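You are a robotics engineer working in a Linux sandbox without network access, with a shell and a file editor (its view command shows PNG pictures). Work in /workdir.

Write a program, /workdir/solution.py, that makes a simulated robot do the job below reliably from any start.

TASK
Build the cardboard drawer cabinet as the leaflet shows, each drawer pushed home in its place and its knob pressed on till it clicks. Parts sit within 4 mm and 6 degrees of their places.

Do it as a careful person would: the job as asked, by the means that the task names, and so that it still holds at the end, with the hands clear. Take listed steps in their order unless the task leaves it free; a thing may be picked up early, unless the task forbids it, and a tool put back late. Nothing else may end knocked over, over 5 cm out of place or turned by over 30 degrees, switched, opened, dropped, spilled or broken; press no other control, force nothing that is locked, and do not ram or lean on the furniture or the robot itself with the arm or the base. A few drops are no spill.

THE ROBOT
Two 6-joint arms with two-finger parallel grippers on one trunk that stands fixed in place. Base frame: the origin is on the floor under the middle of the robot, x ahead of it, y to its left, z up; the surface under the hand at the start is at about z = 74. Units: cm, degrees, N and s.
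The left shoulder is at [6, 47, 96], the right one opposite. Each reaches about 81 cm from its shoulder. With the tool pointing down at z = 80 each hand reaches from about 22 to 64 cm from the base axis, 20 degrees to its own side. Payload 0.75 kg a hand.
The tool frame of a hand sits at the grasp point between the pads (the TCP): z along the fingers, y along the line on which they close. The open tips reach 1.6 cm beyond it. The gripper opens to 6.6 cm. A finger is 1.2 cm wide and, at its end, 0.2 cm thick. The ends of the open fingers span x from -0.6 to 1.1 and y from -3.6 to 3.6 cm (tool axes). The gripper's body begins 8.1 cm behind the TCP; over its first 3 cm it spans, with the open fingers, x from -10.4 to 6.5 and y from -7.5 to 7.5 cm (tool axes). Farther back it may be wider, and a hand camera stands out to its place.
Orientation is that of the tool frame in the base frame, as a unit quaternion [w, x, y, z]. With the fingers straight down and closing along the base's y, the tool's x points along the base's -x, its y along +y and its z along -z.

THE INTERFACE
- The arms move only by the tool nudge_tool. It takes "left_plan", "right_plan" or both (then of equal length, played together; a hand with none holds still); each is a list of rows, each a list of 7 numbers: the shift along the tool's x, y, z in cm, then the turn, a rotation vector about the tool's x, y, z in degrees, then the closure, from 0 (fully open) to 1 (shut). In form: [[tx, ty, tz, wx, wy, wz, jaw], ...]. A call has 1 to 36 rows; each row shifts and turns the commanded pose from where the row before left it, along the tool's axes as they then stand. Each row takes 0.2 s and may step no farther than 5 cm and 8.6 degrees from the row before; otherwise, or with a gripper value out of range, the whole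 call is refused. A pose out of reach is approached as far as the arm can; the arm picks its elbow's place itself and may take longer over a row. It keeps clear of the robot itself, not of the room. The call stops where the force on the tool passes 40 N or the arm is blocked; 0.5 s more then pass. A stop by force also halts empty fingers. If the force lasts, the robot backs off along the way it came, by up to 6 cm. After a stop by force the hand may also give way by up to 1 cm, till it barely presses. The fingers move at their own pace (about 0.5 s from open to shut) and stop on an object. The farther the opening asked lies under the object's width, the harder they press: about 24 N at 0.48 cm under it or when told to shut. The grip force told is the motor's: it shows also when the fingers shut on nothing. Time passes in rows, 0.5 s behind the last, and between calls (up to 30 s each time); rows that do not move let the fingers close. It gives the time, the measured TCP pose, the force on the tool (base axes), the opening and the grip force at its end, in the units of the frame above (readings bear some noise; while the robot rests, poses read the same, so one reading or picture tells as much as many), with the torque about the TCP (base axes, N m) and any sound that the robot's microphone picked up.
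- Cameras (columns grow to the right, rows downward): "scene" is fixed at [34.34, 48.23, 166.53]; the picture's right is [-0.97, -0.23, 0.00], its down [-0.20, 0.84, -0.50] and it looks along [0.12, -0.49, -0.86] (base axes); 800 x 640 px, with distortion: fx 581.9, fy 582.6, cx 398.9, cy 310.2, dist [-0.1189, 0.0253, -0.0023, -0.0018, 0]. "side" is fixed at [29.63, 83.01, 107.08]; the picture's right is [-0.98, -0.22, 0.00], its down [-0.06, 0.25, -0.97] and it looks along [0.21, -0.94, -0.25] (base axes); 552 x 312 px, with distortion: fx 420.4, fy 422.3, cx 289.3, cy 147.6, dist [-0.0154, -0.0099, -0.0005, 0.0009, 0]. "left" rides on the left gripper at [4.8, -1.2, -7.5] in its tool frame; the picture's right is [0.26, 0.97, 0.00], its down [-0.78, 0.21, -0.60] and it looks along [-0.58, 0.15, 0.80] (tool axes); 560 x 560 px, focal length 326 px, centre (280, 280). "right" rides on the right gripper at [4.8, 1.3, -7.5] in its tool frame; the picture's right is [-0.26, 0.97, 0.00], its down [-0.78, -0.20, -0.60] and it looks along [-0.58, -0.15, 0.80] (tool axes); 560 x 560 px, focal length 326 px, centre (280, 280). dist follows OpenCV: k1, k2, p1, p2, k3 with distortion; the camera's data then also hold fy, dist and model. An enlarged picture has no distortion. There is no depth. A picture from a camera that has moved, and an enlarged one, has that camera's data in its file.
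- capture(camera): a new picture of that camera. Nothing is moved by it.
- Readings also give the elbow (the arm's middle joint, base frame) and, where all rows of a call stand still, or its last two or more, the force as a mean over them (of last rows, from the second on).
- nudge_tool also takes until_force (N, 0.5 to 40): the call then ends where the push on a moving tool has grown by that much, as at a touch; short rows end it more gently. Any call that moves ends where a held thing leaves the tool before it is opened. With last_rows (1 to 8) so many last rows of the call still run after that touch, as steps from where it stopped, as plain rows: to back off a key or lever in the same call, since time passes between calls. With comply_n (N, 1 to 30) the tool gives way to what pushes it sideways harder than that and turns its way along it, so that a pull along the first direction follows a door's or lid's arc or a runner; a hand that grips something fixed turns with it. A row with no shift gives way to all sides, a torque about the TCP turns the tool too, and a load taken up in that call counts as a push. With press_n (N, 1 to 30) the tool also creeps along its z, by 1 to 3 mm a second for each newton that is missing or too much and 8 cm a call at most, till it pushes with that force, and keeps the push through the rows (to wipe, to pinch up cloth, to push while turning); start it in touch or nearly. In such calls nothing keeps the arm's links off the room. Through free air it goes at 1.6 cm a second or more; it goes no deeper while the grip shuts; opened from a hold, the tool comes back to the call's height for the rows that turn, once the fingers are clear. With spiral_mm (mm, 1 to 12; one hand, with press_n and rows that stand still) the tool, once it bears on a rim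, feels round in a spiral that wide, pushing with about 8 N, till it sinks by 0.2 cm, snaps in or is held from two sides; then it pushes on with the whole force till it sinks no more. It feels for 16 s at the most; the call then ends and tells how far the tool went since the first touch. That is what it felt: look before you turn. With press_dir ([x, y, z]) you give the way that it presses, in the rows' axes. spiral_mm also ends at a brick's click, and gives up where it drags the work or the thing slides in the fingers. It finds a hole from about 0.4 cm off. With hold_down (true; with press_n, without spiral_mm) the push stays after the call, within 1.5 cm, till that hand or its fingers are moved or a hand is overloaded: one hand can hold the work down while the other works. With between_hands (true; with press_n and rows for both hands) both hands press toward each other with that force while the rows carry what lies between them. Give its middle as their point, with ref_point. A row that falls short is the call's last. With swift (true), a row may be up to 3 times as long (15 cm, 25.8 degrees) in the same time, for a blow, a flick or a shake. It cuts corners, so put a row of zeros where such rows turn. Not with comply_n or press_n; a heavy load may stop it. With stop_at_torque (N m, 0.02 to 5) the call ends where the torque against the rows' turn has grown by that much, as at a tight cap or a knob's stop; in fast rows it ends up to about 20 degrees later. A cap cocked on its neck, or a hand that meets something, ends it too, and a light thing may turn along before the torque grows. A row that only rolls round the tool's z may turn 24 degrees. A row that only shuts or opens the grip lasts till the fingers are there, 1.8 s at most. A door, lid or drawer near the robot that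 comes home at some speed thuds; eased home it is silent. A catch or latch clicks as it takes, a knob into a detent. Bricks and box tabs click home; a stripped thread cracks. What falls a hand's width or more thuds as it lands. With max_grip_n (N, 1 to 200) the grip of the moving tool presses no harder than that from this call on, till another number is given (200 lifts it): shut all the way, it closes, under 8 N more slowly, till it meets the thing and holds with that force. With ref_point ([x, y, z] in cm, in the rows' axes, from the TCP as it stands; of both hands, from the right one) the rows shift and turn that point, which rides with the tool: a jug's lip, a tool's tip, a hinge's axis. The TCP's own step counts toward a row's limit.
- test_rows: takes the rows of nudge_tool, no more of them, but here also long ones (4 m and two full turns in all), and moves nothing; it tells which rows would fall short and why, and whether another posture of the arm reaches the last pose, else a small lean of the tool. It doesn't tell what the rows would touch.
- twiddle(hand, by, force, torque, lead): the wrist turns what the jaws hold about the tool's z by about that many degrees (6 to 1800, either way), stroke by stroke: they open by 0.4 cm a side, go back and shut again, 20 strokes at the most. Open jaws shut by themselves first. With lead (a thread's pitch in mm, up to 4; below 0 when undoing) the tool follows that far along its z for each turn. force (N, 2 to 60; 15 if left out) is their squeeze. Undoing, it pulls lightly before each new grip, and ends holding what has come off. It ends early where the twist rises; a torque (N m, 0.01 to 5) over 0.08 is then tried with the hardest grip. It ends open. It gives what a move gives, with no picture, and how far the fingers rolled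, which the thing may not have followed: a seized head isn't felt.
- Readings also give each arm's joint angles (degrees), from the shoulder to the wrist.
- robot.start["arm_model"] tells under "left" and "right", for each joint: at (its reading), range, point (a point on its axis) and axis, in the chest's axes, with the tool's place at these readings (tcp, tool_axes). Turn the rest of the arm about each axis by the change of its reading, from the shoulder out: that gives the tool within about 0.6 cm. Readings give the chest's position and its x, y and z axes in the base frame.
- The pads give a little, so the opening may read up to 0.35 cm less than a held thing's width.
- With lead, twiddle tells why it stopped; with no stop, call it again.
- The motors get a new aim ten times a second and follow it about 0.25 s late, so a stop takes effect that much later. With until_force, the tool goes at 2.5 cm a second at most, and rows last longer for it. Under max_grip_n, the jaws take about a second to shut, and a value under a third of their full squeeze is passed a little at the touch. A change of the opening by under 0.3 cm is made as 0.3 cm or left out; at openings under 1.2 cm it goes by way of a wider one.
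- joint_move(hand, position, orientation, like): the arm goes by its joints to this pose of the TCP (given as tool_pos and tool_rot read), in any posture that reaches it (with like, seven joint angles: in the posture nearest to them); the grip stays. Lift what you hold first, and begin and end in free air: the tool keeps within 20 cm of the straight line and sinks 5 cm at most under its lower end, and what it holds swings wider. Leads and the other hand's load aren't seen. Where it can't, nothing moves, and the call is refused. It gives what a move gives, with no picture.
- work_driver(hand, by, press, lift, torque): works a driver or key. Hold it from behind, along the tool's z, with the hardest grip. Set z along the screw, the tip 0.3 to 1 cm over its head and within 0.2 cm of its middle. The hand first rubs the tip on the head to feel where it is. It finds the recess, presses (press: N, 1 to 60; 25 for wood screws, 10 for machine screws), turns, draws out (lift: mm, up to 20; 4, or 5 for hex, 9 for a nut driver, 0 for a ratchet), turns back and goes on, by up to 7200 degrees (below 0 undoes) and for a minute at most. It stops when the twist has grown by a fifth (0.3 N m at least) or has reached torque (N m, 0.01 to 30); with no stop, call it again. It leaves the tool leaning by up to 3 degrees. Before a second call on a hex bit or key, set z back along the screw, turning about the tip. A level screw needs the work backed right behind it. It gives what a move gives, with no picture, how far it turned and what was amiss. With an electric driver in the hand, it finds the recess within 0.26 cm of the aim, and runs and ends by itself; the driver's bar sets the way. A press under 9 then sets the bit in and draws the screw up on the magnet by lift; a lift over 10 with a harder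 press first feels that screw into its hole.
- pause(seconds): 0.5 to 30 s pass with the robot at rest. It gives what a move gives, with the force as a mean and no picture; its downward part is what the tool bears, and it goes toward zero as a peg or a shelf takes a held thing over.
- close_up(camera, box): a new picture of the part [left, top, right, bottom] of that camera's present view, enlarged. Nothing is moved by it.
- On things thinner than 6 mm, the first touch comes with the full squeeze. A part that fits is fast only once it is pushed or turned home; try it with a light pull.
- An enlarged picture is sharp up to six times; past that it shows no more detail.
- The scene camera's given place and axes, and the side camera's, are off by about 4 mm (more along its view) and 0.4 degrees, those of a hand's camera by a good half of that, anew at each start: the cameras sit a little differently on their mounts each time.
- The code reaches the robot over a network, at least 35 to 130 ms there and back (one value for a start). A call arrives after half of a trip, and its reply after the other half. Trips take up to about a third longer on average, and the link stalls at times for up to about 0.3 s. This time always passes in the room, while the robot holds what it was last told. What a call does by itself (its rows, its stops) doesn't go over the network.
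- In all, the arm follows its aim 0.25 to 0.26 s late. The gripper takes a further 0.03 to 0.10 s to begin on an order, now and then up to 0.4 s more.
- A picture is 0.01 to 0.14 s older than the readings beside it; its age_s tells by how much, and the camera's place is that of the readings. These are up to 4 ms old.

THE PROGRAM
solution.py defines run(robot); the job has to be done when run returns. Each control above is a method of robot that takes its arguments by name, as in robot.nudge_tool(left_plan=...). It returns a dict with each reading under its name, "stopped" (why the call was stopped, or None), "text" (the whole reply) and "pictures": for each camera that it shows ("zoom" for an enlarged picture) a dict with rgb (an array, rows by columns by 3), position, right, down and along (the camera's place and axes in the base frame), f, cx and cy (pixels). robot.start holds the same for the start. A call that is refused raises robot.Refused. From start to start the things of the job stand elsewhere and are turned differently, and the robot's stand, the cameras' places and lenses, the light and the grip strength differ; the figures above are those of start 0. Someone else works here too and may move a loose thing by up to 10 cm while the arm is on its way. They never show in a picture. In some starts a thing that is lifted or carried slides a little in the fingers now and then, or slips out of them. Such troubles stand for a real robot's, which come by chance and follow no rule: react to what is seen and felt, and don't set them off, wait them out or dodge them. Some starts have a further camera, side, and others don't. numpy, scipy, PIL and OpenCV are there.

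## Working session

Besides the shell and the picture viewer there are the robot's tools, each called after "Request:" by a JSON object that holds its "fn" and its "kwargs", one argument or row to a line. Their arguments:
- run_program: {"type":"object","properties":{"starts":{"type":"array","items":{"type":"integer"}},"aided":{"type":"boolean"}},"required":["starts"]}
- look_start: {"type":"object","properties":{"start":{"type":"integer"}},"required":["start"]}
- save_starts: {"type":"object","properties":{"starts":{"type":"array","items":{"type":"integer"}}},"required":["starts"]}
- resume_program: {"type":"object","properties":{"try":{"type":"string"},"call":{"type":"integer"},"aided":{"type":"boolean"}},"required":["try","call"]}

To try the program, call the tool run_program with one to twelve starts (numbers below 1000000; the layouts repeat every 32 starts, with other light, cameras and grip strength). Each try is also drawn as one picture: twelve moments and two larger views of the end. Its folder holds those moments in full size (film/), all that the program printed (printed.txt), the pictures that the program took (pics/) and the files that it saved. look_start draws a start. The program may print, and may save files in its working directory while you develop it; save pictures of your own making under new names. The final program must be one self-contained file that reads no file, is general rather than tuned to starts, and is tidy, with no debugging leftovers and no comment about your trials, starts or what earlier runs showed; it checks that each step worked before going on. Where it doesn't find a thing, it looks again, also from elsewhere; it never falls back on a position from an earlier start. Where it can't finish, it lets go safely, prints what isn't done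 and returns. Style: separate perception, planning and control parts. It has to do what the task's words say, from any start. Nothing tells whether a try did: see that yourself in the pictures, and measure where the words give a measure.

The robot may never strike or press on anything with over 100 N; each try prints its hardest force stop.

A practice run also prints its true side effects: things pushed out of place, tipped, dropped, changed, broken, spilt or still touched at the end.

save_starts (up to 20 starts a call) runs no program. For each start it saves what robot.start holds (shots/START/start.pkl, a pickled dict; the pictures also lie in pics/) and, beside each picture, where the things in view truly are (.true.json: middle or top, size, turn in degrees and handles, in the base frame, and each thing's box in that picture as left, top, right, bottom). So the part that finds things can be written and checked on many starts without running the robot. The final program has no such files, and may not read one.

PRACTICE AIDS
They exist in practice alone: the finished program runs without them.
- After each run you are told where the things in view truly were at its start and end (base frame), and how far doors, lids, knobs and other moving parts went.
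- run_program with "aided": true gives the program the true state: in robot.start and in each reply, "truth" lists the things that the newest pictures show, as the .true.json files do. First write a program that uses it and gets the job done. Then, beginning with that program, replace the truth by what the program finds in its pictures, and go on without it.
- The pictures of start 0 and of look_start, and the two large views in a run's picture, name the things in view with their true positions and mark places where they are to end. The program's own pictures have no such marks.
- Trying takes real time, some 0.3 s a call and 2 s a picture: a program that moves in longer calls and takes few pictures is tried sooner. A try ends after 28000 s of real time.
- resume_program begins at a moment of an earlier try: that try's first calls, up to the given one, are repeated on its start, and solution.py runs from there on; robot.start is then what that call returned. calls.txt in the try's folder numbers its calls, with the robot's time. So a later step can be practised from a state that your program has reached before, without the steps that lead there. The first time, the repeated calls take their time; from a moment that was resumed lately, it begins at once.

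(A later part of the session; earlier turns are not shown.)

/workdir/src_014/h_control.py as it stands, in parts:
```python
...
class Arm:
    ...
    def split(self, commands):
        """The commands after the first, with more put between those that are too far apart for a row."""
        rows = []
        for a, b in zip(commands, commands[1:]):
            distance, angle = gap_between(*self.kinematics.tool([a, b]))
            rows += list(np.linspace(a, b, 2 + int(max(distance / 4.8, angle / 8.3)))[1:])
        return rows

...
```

```bash
cd /workdir; cat > dev/t14.py <<'E'
import sys,re,glob,numpy as np
for d in sorted(glob.glob(sys.argv[1])):
    print(d)
    for side in ('left','right'):
        L=[]
        for l in open(d+'/moves.txt'):
            m=re.match(r'(\d+) (\w+) n (\d+) .*lead \[([^\]]*)\]',l)
            if m and m[2]==side and int(m[3])>8: L.append([int(m[1])]+[float(x) for x in m[4].split()])
        L=np.array(L)
        print(' ',side,' '.join('%d:%.1f/%.1f'%(c[0,0],np.median(c[:,1]),np.median(c[:,4])) for c in np.array_split(L,max(len(L)//8,1))))
    for l in open(d+'/log.txt'):
        if 'STOP' in l or 'out of reach' in l: print('   ',l.strip()[:170])
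E
python dev/t14.py 'runs/020_start*'; grep -n "joint_move" -r dev/*.py *.py 2>/dev/null | head
```

```text
runs/020_start0
  left 1:-0.3/1.0 127:0.0/0.9 236:0.0/0.8 393:0.5/1.2 507:0.4/0.6 726:0.2/0.6 1024:0.5/0.3
  right 2:0.1/-0.1 69:0.1/-0.3 275:0.2/-0.2 506:0.1/-0.7 598:1.9/-0.3 723:2.0/1.4 832:1.9/1.1 962:1.9/0.8
    t=150 right STOP stopped in row 6 (right hand): the held thing left the tool; the commanded pose is now the measured one
    t=334 left   left hand out of reach, approached as far as the arm can: row 8 (row 8: the arm can't take that pose from this posture; short by 2.4 cm and 4.0 degrees)
    t=513 left   left hand out of reach, approached as far as the arm can: row 7 (row 7: the arm can't take that pose from this posture; short by 1.5 cm and 3.0 degrees)
    t=815 right   right hand out of reach, approached as far as the arm can: row 11 (row 11: the arm can't take that pose from this posture; short by 1.6 cm and 3.0 degrees)
    t=1441 right STOP stopped in row 10 (right hand): the held thing left the tool; the commanded pose is now the measured one heard: thud
    t=1444 left   left hand out of reach, approached as far as the arm can: row 11 (row 11: the arm can't take that pose from this posture; short by 3.0 cm and 5.0 degrees)
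    t=1459 left   left hand out of reach, approached as far as the arm can: row 6 (row 6: the arm can't take that pose from this posture; short by 3.1 cm and 4.0 degrees)
runs/020_start12
  left 1:-0.1/0.5 101:-0.2/0.7 245:0.0/0.6 356:-0.1/0.0 508:-0.1/0.3 706:-0.1/0.3 839:-0.8/0.3 1149:-1.3/0.8 1197:-1.5/4.9 1379:-0.6/-0.5
  right 2:0.1/0.0 191:0.1/-0.2 410:0.1/0.2 518:-0.1/-0.1 632:0.1/-0.2 748:0.2/0.2 930:0.0/0.2 1214:-0.1/0.1
    t=1373 left   left hand out of reach, approached as far as the arm can: row 13 (row 13: the arm can't take that pose from this posture; short by 2.2 cm and 4.0 degrees)
    t=1537 right STOP stopped in row 2 (left hand): the force on the tool passed its limit at 42 N (the readings are from after the stop); the commanded pose is now the measu
    t=1632 right STOP stopped in row 4 (right hand): the held thing left the tool; the commanded pose is now the measured one
    t=1792 left   left hand out of reach, approached as far as the arm can: row 9 (row 9: the arm can't take that pose from this posture; short by 0.6 cm and 1.0 degrees)
    t=1910 left   left hand out of reach, approached as far as the arm can: row 12 (row 12: the arm can't take that pose from this posture; short by 1.1 cm and 6.0 degrees)
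    t=1911 left   left hand out of reach, approached as far as the arm can: row 1 (row 1: the arm can't take that pose from this posture; short by 0.7 cm and 3.0 degrees)
    t=2002 left STOP stopped in row 4 (left hand): the force on the tool passed its limit at 41 N (the readings are from after the stop); the commanded pose is now the measur
    t=2042 right   right hand out of reach, approached as far as the arm can: row 4 (row 4: joint 2 at its end (1 is at the shoulder); short by 0.3 cm and 1.0 degrees)
    t=2042 right   right hand out of reach, approached as far as the arm can: row 1 (row 1: joint 2 at its end (1 is at the shoulder); short by 0.4 cm and 2.0 degrees)
    t=2056 left STOP stopped in row 4 (left hand): the force on the tool passed its limit at 43 N (the readings are from after the stop); the commanded pose is now the measur
runs/020_start14
  left 1:-0.1/0.9 157:-0.1/0.6 284:0.1/1.0 376:0.1/0.4 693:0.0/0.5
  right 2:0.1/-0.5 117:-0.1/-0.2 295:0.1/0.2 698:0.1/-0.2 828:0.1/-0.2 939:0.1/-0.2
    t=546 left   left hand out of reach, approached as far as the arm can: row 6 (row 6: the arm can't take that pose from this posture; short by 2.0 cm and 2.0 degrees)
runs/020_start21
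  left 1:-0.2/0.7
  right 17:-0.1/0.0
runs/020_start3
  left 1:-0.1/1.0 57:0.0/0.7 185:-0.2/0.7 334:0.1/0.6 479:0.0/0.6 818:0.1/0.9 938:-0.2/0.4 1289:-0.2/2.8 1365:-0.1/0.9
  right 21:0.1/-0.1 152:0.1/0.2 333:0.3/-0.1 555:0.2/0.3 644:0.2/0.0 723:0.2/0.1 862:0.1/0.2 963:0.2/0.0 1288:-0.1/-0.5
    t=1219 left STOP stopped in row 5 (left hand): the held thing left the tool; the commanded pose is now the measured one
    t=1485 right STOP stopped in row 4 (left hand): the force on the tool passed its limit at 41 N (the readings are from after the stop); the commanded pose is now the measu
runs/020_start5
  left 1:-0.3/0.6 167:-0.1/0.0 312:0.0/0.4 454:0.1/0.2 574:-0.2/0.2 733:-0.2/-0.6 941:-0.1/-0.3 1165:0.2/0.3
  right 21:0.1/0.1 62:0.1/0.6 99:-0.1/0.3 236:0.0/0.1 580:0.0/0.4 691:0.2/0.2 778:0.1/0.3 921:0.3/0.6 1113:0.6/0.6
    t=853 left   left hand out of reach, approached as far as the arm can: row 9 (row 9: the arm can't take that pose from this posture; short by 3.1 cm and 6.0 degrees)
    t=1517 left STOP stopped in row 4 (left hand): the force on the tool passed its limit at 43 N (the readings are from after the stop); the commanded pose is now the measur
    t=1550 left STOP stopped in row 4 (left hand): the force on the tool passed its limit at 46 N (the readings are from after the stop); the commanded pose is now the measur
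    t=1577 left STOP stopped in row 4 (left hand): the force on the tool passed its limit at 45 N (the readings are from after the stop); the commanded pose is now the measur
    t=1625 right   right hand out of reach, approached as far as the arm can: row 11 (row 11: the arm can't take that pose from this posture; short by 3.6 cm and 4.0 degrees)
    t=1673 left STOP stopped in row 4 (right hand): the force on the tool passed its limit at 42 N (the readings are from after the stop); the commanded pose is now the measu
dev/hooks.py:57:    for nm in ('capture','close_up','nudge_tool','pause','twiddle','test_rows','joint_move'):
```

```bash
cd /workdir; cat > dev/t15.py <<'E'
import sys,re,glob,numpy as np
for d in sorted(glob.glob(sys.argv[1])):
    M=open(d+'/moves.txt').read().split('\n')
    for i,l in enumerate(M):
        m=re.match(r'(\d+) (\w+) n (\d+) .*lead \[([^\]]*)\]',l)
    log=open(d+'/log.txt').read().split('\n')
    calls=[l for l in open(d+'/calls.txt')] 
    for j,l in enumerate(log):
        if 'out of reach, app' in l:
            t=float(re.search(r't=(\d+)',l)[1])
            c=[x for x in calls if 'nudge' in x and re.search(r'([\d.]+) s',x)]
            print(d,l.strip()[:20],l.strip()[-75:])
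            print('    ',[x for x in log[:j] if re.match(r' +[a-z_]+ .*real=',x)][-1][:80])
E
head -5 runs/020_start0/calls.txt; python dev/t15.py 'runs/020_start*'
```

```text
1 3.9 s nudge_tool
2 6.3 s nudge_tool
3 6.3 s close_up
4 6.4 s close_up
5 6.5 s close_up
runs/020_start0 t=334 left   left ha rm can't take that pose from this posture; short by 2.4 cm and 4.0 degrees)
       close_on right wall  t=328 call=228 real=581
runs/020_start0 t=513 left   left ha rm can't take that pose from this posture; short by 1.5 cm and 3.0 degrees)
      fit wall upper wall 3  t=509 call=403 real=910
runs/020_start0 t=815 right   right  rm can't take that pose from this posture; short by 1.6 cm and 3.0 degrees)
       post_watcher  blue drawer  t=812 call=640 real=1508
runs/020_start0 t=1444 left   left h rm can't take that pose from this posture; short by 3.0 cm and 5.0 degrees)
      hunt knob t=1441 call=1156 real=3185
runs/020_start0 t=1459 left   left h rm can't take that pose from this posture; short by 3.1 cm and 4.0 degrees)
      find_cabinet t=1457 call=1164 real=3239
runs/020_start12 t=1373 left   left h rm can't take that pose from this posture; short by 2.2 cm and 4.0 degrees)
       post_watcher  knob  t=1369 call=1001 real=2978
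runs/020_start12 t=1792 left   left h rm can't take that pose from this posture; short by 0.6 cm and 1.0 degrees)
       post_watcher  blue drawer  t=1789 call=1267 real=4582
runs/020_start12 t=1910 left   left h rm can't take that pose from this posture; short by 1.1 cm and 6.0 degrees)
       post_watcher  roof  t=1906 call=1378 real=4835
runs/020_start12 t=1911 left   left h rm can't take that pose from this posture; short by 0.7 cm and 3.0 degrees)
       post_watcher  roof  t=1906 call=1378 real=4835
runs/020_start12 t=2042 right   right joint 2 at its end (1 is at the shoulder); short by 0.3 cm and 1.0 degrees)
       post_watcher  knob  t=2007 call=1447 real=5070
runs/020_start12 t=2042 right   right joint 2 at its end (1 is at the shoulder); short by 0.4 cm and 2.0 degrees)
       post_watcher  knob  t=2007 call=1447 real=5070
runs/020_start14 t=546 left   left ha rm can't take that pose from this posture; short by 2.0 cm and 2.0 degrees)
       close_on right wall  t=539 call=420 real=1055
runs/020_start5 t=853 left   left ha rm can't take that pose from this posture; short by 3.1 cm and 6.0 degrees)
      fit blue drawer blue drawer  t=850 call=659 real=1710
runs/020_start5 t=1625 right   right rm can't take that pose from this posture; short by 3.6 cm and 4.0 degrees)
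       post_watcher  knob  t=1622 call=1233 real=3655
```

```bash
cd /workdir; for x in "0 228 240" "0 403 406" "0 640 643" "0 1156 1167" "12 1001 1004" "14 420 428" "5 659 662" "5 1233 1236"; do set -- $x; echo "== $x"; awk -v a=$2 -v b=$3 '$1>a && $1<=b' runs/020_start$1/moves.txt | awk '$4>5' | cut -c1-175 | sed 's/  */ /g'; done
```

```text
== 0 228 240
231 left n 8 q [-65.5 33.4 111.8 -37.8 -62.3 -71.2] dq [-3.8 -6.4 13.7 -1.8 -7.9 -2.5] lead [-0.3 -1.3 0.6 -0.2 -0.3 0.2] at [38.8 1.1 93.5] F [1.8, -4.3, -4.4]
234 left n 20 q [-32.6 2.2 114.1 -3.9 -1.5 -59.8] dq [ 32.7 -30.8 2.3 33.6 60.5 11.3] lead [ 0. -1.5 0.5 0. -0.1 0.6] at [ 49.9 18.9 104. ] F [5.5, -3.1, -1.4]
235 right n 21 q [ 44.9 34.5 74.7 -13.7 59.7 53.8] dq [ 20.9 -15.8 -1.4 -103.4 -29.1 85.8] lead [ 0.3 -1.1 0.2 -0.8 0. 0.4] at [ 47.3 -11.6 88.3] F [4.8, 5.8, 
236 left n 10 q [-53.9 25.4 116. 5.7 -26.1 -57.9] dq [-21.3 23.2 1.9 9.6 -24.6 1.9] lead [-0.1 0.1 1.1 -0.4 -1. 0.7] at [37.7 2. 88.5] F [-0.2, -1.3, 2.7]
== 0 403 406
404 left n 23 q [-33.2 15.3 106.4 -75.5 -0.3 53.8] dq [-10.3 -0.2 -16.7 14.9 18.8 -14.8] lead [ 0.5 0.2 -0.3 1.4 -0. -0.7] at [53.1 16.3 97.2] F [-3.4, 2.3, 1.8]
405 left n 17 q [-63.9 55.4 33.1 40.2 72.4 -71.2] dq [ -30.7 40.1 -73.2 115.7 72.7 -125. ] lead [ 0.2 -1.3 2.8 0.9 -1.1 -1.4] at [45.4 -5.5 94.5] F [-4.7, 11.2, -0
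406 right n 6 q [ 17. 43.5 64.9 52.8 80.8 -92.2] dq [-9.1 1. -1.3 -1.1 12.8 14.8] lead [-0.1 0.4 -0.5 -0.5 -0.2 0.3] at [ 51.9 -16.6 91.8] F [-7.7, -2.4, -0.1]
== 0 640 643
641 right n 18 q [ 37.1 2.1 131.2 6.3 2. 50.5] dq [ 33.7 41.2 14.7 5.7 -79.1 48.4] lead [ 2.1 1.6 -0.1 -1.6 0.5 2.1] at [ 40.2 -21. 91. ] F [1.0, 0.0, 2.7]
642 right n 9 q [ 48.4 24. 139.8 -16.9 -54.2 80.9] dq [ 11.3 22. 8.6 -23.2 -56.2 30.4] lead [ 2.2 1.1 -0.5 -0.2 0.5 0.8] at [ 31.8 -10.8 85.2] F [-1.9, -2.1, 3.4]
== 0 1156 1167
1157 left n 22 q [ -9. 8.8 118.8 54.9 -1.4 -55.8] dq [ 20.4 -23.7 1. -8.1 45.9 26.1] lead [ 0.8 -0.9 0.8 -0.1 0.5 1.5] at [55.6 38.7 94.5] F [4.0, 0.1, -2.4]
1158 right n 18 q [ 5.6 -38.3 115.6 1.8 82.2 2.4] dq [-48. -71.4 28.1 -38.8 95.8 8.9] lead [ 1.3 0.5 -0.5 -1.4 0.8 0.9] at [ 28.2 -44.2 111.2] F [2.9, 0.6, 2.6]
1163 left n 15 q [-51.6 28.4 126.4 -64.4 -42.2 12.6] dq [ -42.6 19.7 7.6 -119.3 -40.8 68.5] lead [ 0.2 1. 2.3 1.7 -0.7 -2.1] at [42.7 20.1 81.4] F [1.5, -0.9, 1.
1165 left n 17 q [-30.5 7. 123.3 -54.2 -1.3 17.9] dq [ 21. -21.4 -2.9 10.3 40.7 4.9] lead [ 0.6 0.3 1.9 2. 0.2 -2.4] at [47.4 23. 92.9] F [1.1, -3.0, -1.5]
== 12 1001 1004
1002 left n 18 q [-31.5 2.3 131.1 5.7 0.8 27.4] dq [-42.4 40.7 15. 7.1 -81.2 29.5] lead [-1.3 0.7 0.3 1.6 -0.3 -0.8] at [42.9 24.4 91.2] F [1.4, -2.0, 3.3]
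1003 left n 7 q [-42.7 14.8 135.8 18.1 -24.8 24.6] dq [-11.3 12.5 4.7 12.4 -25.6 -2.8] lead [-1.4 0.6 0.4 0.5 -0. 0.3] at [36.6 15.2 85.5] F [0.3, -0.3, 1.7]
== 14 420 428
423 left n 8 q [-64.3 15.5 122.6 -10.7 -34.2 8.7] dq [-1.1 -9.8 13.3 -0.9 -3.8 -0.1] lead [ 0. -1.1 0.5 -0.1 -0. 0.4] at [30.9 0.1 96. ] F [3.3, -4.6, -3.4]
426 left n 19 q [-42.9 -0.5 121.1 0.4 0. -0.9] dq [ 21.4 -16. -1.2 11.4 33.9 -10. ] lead [ 0.2 -1.1 -0.2 0.1 0.2 0.1] at [ 41.7 13.8 100.6] F [0.3, 0.3, -4.6]
427 right n 19 q [ 45.2 30.6 69.1 -12. 69.7 47.4] dq [ 16.7 -6.9 -18.8 -87.7 -15.3 -8.3] lead [ 0.1 0.1 0.1 -0.4 -0.8 -0.3] at [ 46.6 -11.6 94.5] F [-3.1, -3.7, 0.7]
428 left n 11 q [-35.9 34.6 61.1 -34.1 64.1 54.3] dq [ 7. 35. -60. -34.5 64.1 55.2] lead [ 0.1 -0.3 1. 0.1 -0.3 0.7] at [47.9 4.2 98.7] F [-8.0, 5.5, -0.7]
== 5 659 662
660 left n 21 q [-30.3 5.8 108.1 -17.6 -1. -46.6] dq [ 31.9 -39.2 8.2 32.7 63.4 16.1] lead [ 0.2 -1.2 0.6 0.3 0.1 0. ] at [ 53.4 19.5 105.4] F [4.8, -2.9, -1.0]
661 right n 26 q [ 77.7 53.8 72.6 -74. 67.9 150.4] dq [ 82. 22.8 -4.6 -84.1 -31.2 130.3] lead [ 0.2 -0.1 0.6 0.3 -0.3 0.6] at [35. 2.9 82.5] F [-0.1, 1.2, 1.4]
662 left n 17 q [-28.9 50.4 51.9 -43.6 87.4 21.6] dq [ 1.4 44.6 -56.2 -26. 88.4 68.2] lead [ 0.2 -0.7 1.5 -0.7 -0.4 0.5] at [46.7 8.9 89.8] F [-9.6, 5.6, -0.8]
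== 5 1233 1236
1234 right n 16 q [ 44.4 -1.4 128.2 16.4 1.6 -11.8] dq [ 41.2 37.8 11.8 15. -79.7 -5.6] lead [ 2.2 2.3 -0.4 -2.2 0.7 2.2] at [ 38. -15.4 95.8] F [0.9, 0.1, 2.6]
1235 right n 7 q [ 53.6 16.5 132.5 7.8 -23.1 -0.4] dq [ 9.3 17.9 4.3 -8.6 -24.7 11.4] lead [ 2.3 2. -0.4 -1. 1.1 1.3] at [ 34. -10.7 85.6] F [0.7, 0.3, 2.4]
```

```bash
cd /workdir; grep " right " runs/020_start0/moves.txt | awk '$1>560 && $1<=660 && $4>3' | cut -c1-175 | sed 's/  */ /g'; echo; grep " right " runs/020_start5/moves.txt | awk '$1>1100 && $1<=1240 && $4>5' | cut -c1-175 | sed 's/  */ /g'
```

```text
561 right n 5 q [ 59.3 44.9 68.2 -24.1 86.8 -41.3] dq [-0.7 -0.1 5.1 -0.5 -4.8 0.5] lead [-0.1 0.4 0.4 -0.2 -0.1 0.1] at [ 37. -10.8 84.1] F [0.1, 2.5, 1.8]
566 right n 7 q [ 61. 45.2 58.4 -23.9 96. -43.2] dq [ 1.9 0.4 -9.1 0.4 8.9 -2. ] lead [ 0.2 0.3 -0.2 0.2 0.2 -0.3] at [36.5 -8.6 88.7] F [-4.2, -8.2, 0.9]
567 right n 20 q [ 3.2 -39.7 117. 0.2 81.1 2.2] dq [-57.8 -84.9 58.5 24.1 -15. 45.4] lead [ 1.9 0.2 -0.5 -1.6 0.4 2.1] at [ 28. -45.7 111. ] F [2.5, 0.4, 3.1]
589 right n 20 q [ 63.3 46.7 57.5 -25.1 96.8 -41.3] dq [ 60.1 86.4 -59.4 -25.3 15.7 -43.5] lead [-0.1 0.8 -0.7 -0.1 0.3 -0.4] at [35.2 -7.6 88. ] F [-3.4, -7.1, 0.4]
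591 right n 6 q [ 59.9 43.7 66.4 -26.2 88. -46.4] dq [-3.3 -3. 9. -1.2 -8.7 -4.9] lead [-0.2 -1.2 0.4 -0.1 -0.2 -0.3] at [ 37.5 -10.1 86.2] F [5.3, 9.3, -1.1]
594 right n 5 q [ 58.4 43.4 71. -26.6 83. -44.5] dq [-1.2 -0. 4.4 -0.4 -4.8 2.3] lead [ 0. 0.3 0.7 -0.1 -0.1 0.3] at [ 38.3 -11.4 84.2] F [-1.4, -2.0, 1.9]
598 right n 11 q [ 58.9 37.9 66.8 -26.6 92.5 -49.8] dq [ 0.1 -5.6 -4.3 0.1 9. -4.1] lead [ 0.1 -1.3 -0.5 -0. 0.4 -0.4] at [ 37.8 -11.5 91.4] F [0.1, 1.1, -3.4]
600 right n 28 q [ 80. 49.7 77.8 -71.9 64.2 123.3] dq [ 21.3 11.8 11.2 -45.3 -28.3 173.3] lead [ 0.2 0.4 0.3 0.5 -0.3 -0. ] at [32.2 3.3 82.9] F [-0.7, 0.8, 1.9]
606 right n 6 q [ 78.4 53.6 75.8 -73.2 63. 124.8] dq [-1.5 3.7 -2. -1.3 -1.1 1.6] lead [ 0.2 0.6 -0.7 0.5 0.1 -0.3] at [33.6 3.1 80.3] F [-1.7, -5.1, 2.5]
617 right n 5 q [ 76.1 55.2 73.5 -75.1 62.1 124.5] dq [-1.1 0.7 -1.4 -0.3 -0.5 -0.7] lead [ 0. 0.2 -0. 0.1 -0.4 -0.3] at [36. 3.2 80. ] F [-1.9, -6.1, 3.3]
621 right n 5 q [ 75.1 55.4 73. -75.7 61.3 123.9] dq [-0.9 0.2 -0.5 -0.5 -0.8 -0.5] lead [ 0.2 0.5 -0. -0.4 0. 0.7] at [36.9 3.2 80.1] F [-2.2, -5.4, 1.6]
625 right n 6 q [ 73.8 55.9 72.3 -76.5 60.4 123.2] dq [-1.3 0.4 -0.6 -0.7 -0.9 -0.7] lead [ 0.1 0.7 -0.7 -0.1 0.1 -0. ] at [38.1 3. 80. ] F [-2.0, -6.3, 2.6]
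629 right n 8 q [ 71.3 57.6 68.9 -76.9 59.1 120.4] dq [-2.5 1.6 -3.3 -0.3 -1.3 -2.8] lead [ 0.1 0.5 -0.3 -0.2 -0. 0.4] at [40.6 3.1 79.9] F [-2.5, -6.3, 2.3]
634 right n 7 q [ 75.9 52.3 74.7 -75.2 62.1 122.1] dq [ 4.6 -5.3 5.9 1.7 3.1 1.6] lead [ 0.3 -1.3 0.3 0.6 0.3 0.1] at [36.2 3.2 82.3] F [3.0, 8.3, -3.6]
639 right n 21 q [ 3.4 -39.1 116.4 0.6 81.1 2.1] dq [ -72.4 -91.5 41.8 75.8 19. -119.9] lead [ 1.9 -0.1 -0.1 -1.7 0.6 1.8] at [ 28.3 -45.5 111.1] F [3.3, 0.5, 
641 right n 18 q [ 37.1 2.1 131.2 6.3 2. 50.5] dq [ 33.7 41.2 14.7 5.7 -79.1 48.4] lead [ 2.1 1.6 -0.1 -1.6 0.5 2.1] at [ 40.2 -21. 91. ] F [1.0, 0.0, 2.7]
642 right n 9 q [ 48.4 24. 139.8 -16.9 -54.2 80.9] dq [ 11.3 22. 8.6 -23.2 -56.2 30.4] lead [ 2.2 1.1 -0.5 -0.2 0.5 0.8] at [ 31.8 -10.8 85.2] F [-1.9, -2.1, 3.4]

1103 right n 8 q [ 71.6 46.4 91.1 -80.8 81.9 134.8] dq [-3. -0.3 0.3 -1.6 -2.5 -0.2] lead [ 0.4 -1.7 0.8 0.6 -0.1 -0.1] at [38.9 -9.8 86. ] F [0.5, 5.9, -5.0]
1108 right n 7 q [ 77.5 45.6 90. -76.6 86.4 133.3] dq [ 5.9 -0.7 -1.1 4.3 4.5 -1.3] lead [ 0.8 -1.9 0. 1. -0.1 0.1] at [34.5 -8.1 87.1] F [0.7, 0.2, -2.9]
1113 right n 30 q [ 75.2 43.1 91.6 -73.7 80.4 -48.6] dq [ -2.1 -2.3 1.4 2.8 -6. -181.9] lead [ 0.5 -0.2 0.5 0.8 -0.2 -0. ] at [35.7 -8.6 86.4] F [0.1, -0.1, 1
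1121 right n 10 q [ 68.5 44. 91.9 -78.3 75.7 -48.7] dq [-3.7 -0.5 0.4 -2.5 -2.5 -0.9] lead [ 0.4 -1.6 0.3 0.7 -0.1 -0.1] at [ 40.7 -10.5 85.7] F [1.5, 3.2, -3.1]
1130 right n 7 q [ 73.5 41.3 92.9 -75.8 78.9 -49.1] dq [ 6. -2.2 0.5 4.3 4.2 -0.9] lead [ 0.7 -1.8 -0.2 1. 0.2 -0.2] at [37. -9. 87.5] F [0.6, 1.3, -2.8]
1135 right n 30 q [ 41. 16.6 142.5 39.5 -29.2 -21.1] dq [ -32.4 -24.5 49. 115.7 -108. 27.5] lead [0.5 0.1 0.8 0.6 0. 0. ] at [ 38.9 -26.6 81.4] F [0.8, 1.8, 0.8]
1141 right n 7 q [ 38.9 20.4 134.3 49.3 -25.2 -31.2] dq [ -0. -7.3 0.4 9.2 4.5 -10. ] lead [ 0.6 -1.3 1. 1.1 0. -0.4] at [ 42.4 -25.9 81. ] F [1.9, 3.0, -4.2]
1144 right n 29 q [ 68.2 48. 83.8 -76.2 45.4 -30.2] dq [ 29.4 27.8 -50.4 -125.8 70.4 1.4] lead [ 0.7 -0.1 -0.2 0.8 0.1 0. ] at [39.9 0.7 79.8] F [-1.8, -3.3, 
1150 right n 6 q [ 64.4 49. 83.9 -81.4 42.2 -27.3] dq [-3.8 1. -0.2 -4.4 -3.2 2.2] lead [ 0.5 -0.2 0. 0.4 -0.4 0.4] at [43. -0.3 79.2] F [-3.5, -4.3, 1.8]
1172 right n 6 q [ 64.4 49.1 83.6 -81.2 42.5 -28.2] dq [-3.9 2.5 -1.7 -1.6 -1.7 -1. ] lead [ 0.4 0.3 -0.5 1.2 -0.2 -0.5] at [43.1 -0.4 79.2] F [-2.5, -4.5, 1.8]
1197 right n 6 q [ 64.2 49. 83.2 -80.1 42.1 -30. ] dq [-4.1 2.2 -1.2 -1.8 -2.6 -1.3] lead [ 0.2 0.8 -0.4 1.1 -0. -0.4] at [43.2 -0.3 79.3] F [-3.6, -5.9, 2.2]
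1210 right n 26 q [ 73.2 50.3 73.8 -51.1 71.1 110.8] dq [ 9.4 1.1 -9.1 28.8 29.2 140.4] lead [ 0.4 1.1 -0.5 1. 0.3 -0. ] at [34.6 -2.9 80.3] F [-2.3, -5.8, 1.4]
1215 right n 7 q [ 73.7 55.5 71.8 -52.4 69.8 113.6] dq [ 0.2 2. -1. -0.8 -0.4 1. ] lead [ 0.4 1.4 -0.7 1.1 -0.1 0.1] at [34.5 -2.7 76.6] F [-1.8, -5.0, 4.0]
1217 right n 7 q [ 77.9 52.7 70.9 -50.2 74.8 113.1] dq [ 4.2 -3.1 -0.7 2.3 5.1 -0.9] lead [ 0.2 -0.6 -1.1 1.3 0.5 -0.5] at [31. -1.2 79.6] F [-0.1, -0.2, -3.6]
1220 right n 19 q [ 3.2 -39.2 116.4 1.4 81.3 -6.1] dq [ -74.6 -91.7 45.1 51.7 6.7 -119.3] lead [ 3. 0.6 -0.4 -2.3 0.7 3.1] at [ 28.2 -45.3 111.1] F [2.3, 0.4,
1234 right n 16 q [ 44.4 -1.4 128.2 16.4 1.6 -11.8] dq [ 41.2 37.8 11.8 15. -79.7 -5.6] lead [ 2.2 2.3 -0.4 -2.2 0.7 2.2] at [ 38. -15.4 95.8] F [0.9, 0.1, 2.6]
1235 right n 7 q [ 53.6 16.5 132.5 7.8 -23.1 -0.4] dq [ 9.3 17.9 4.3 -8.6 -24.7 11.4] lead [ 2.3 2. -0.4 -1. 1.1 1.3] at [ 34. -10.7 85.6] F [0.7, 0.3, 2.4]
```

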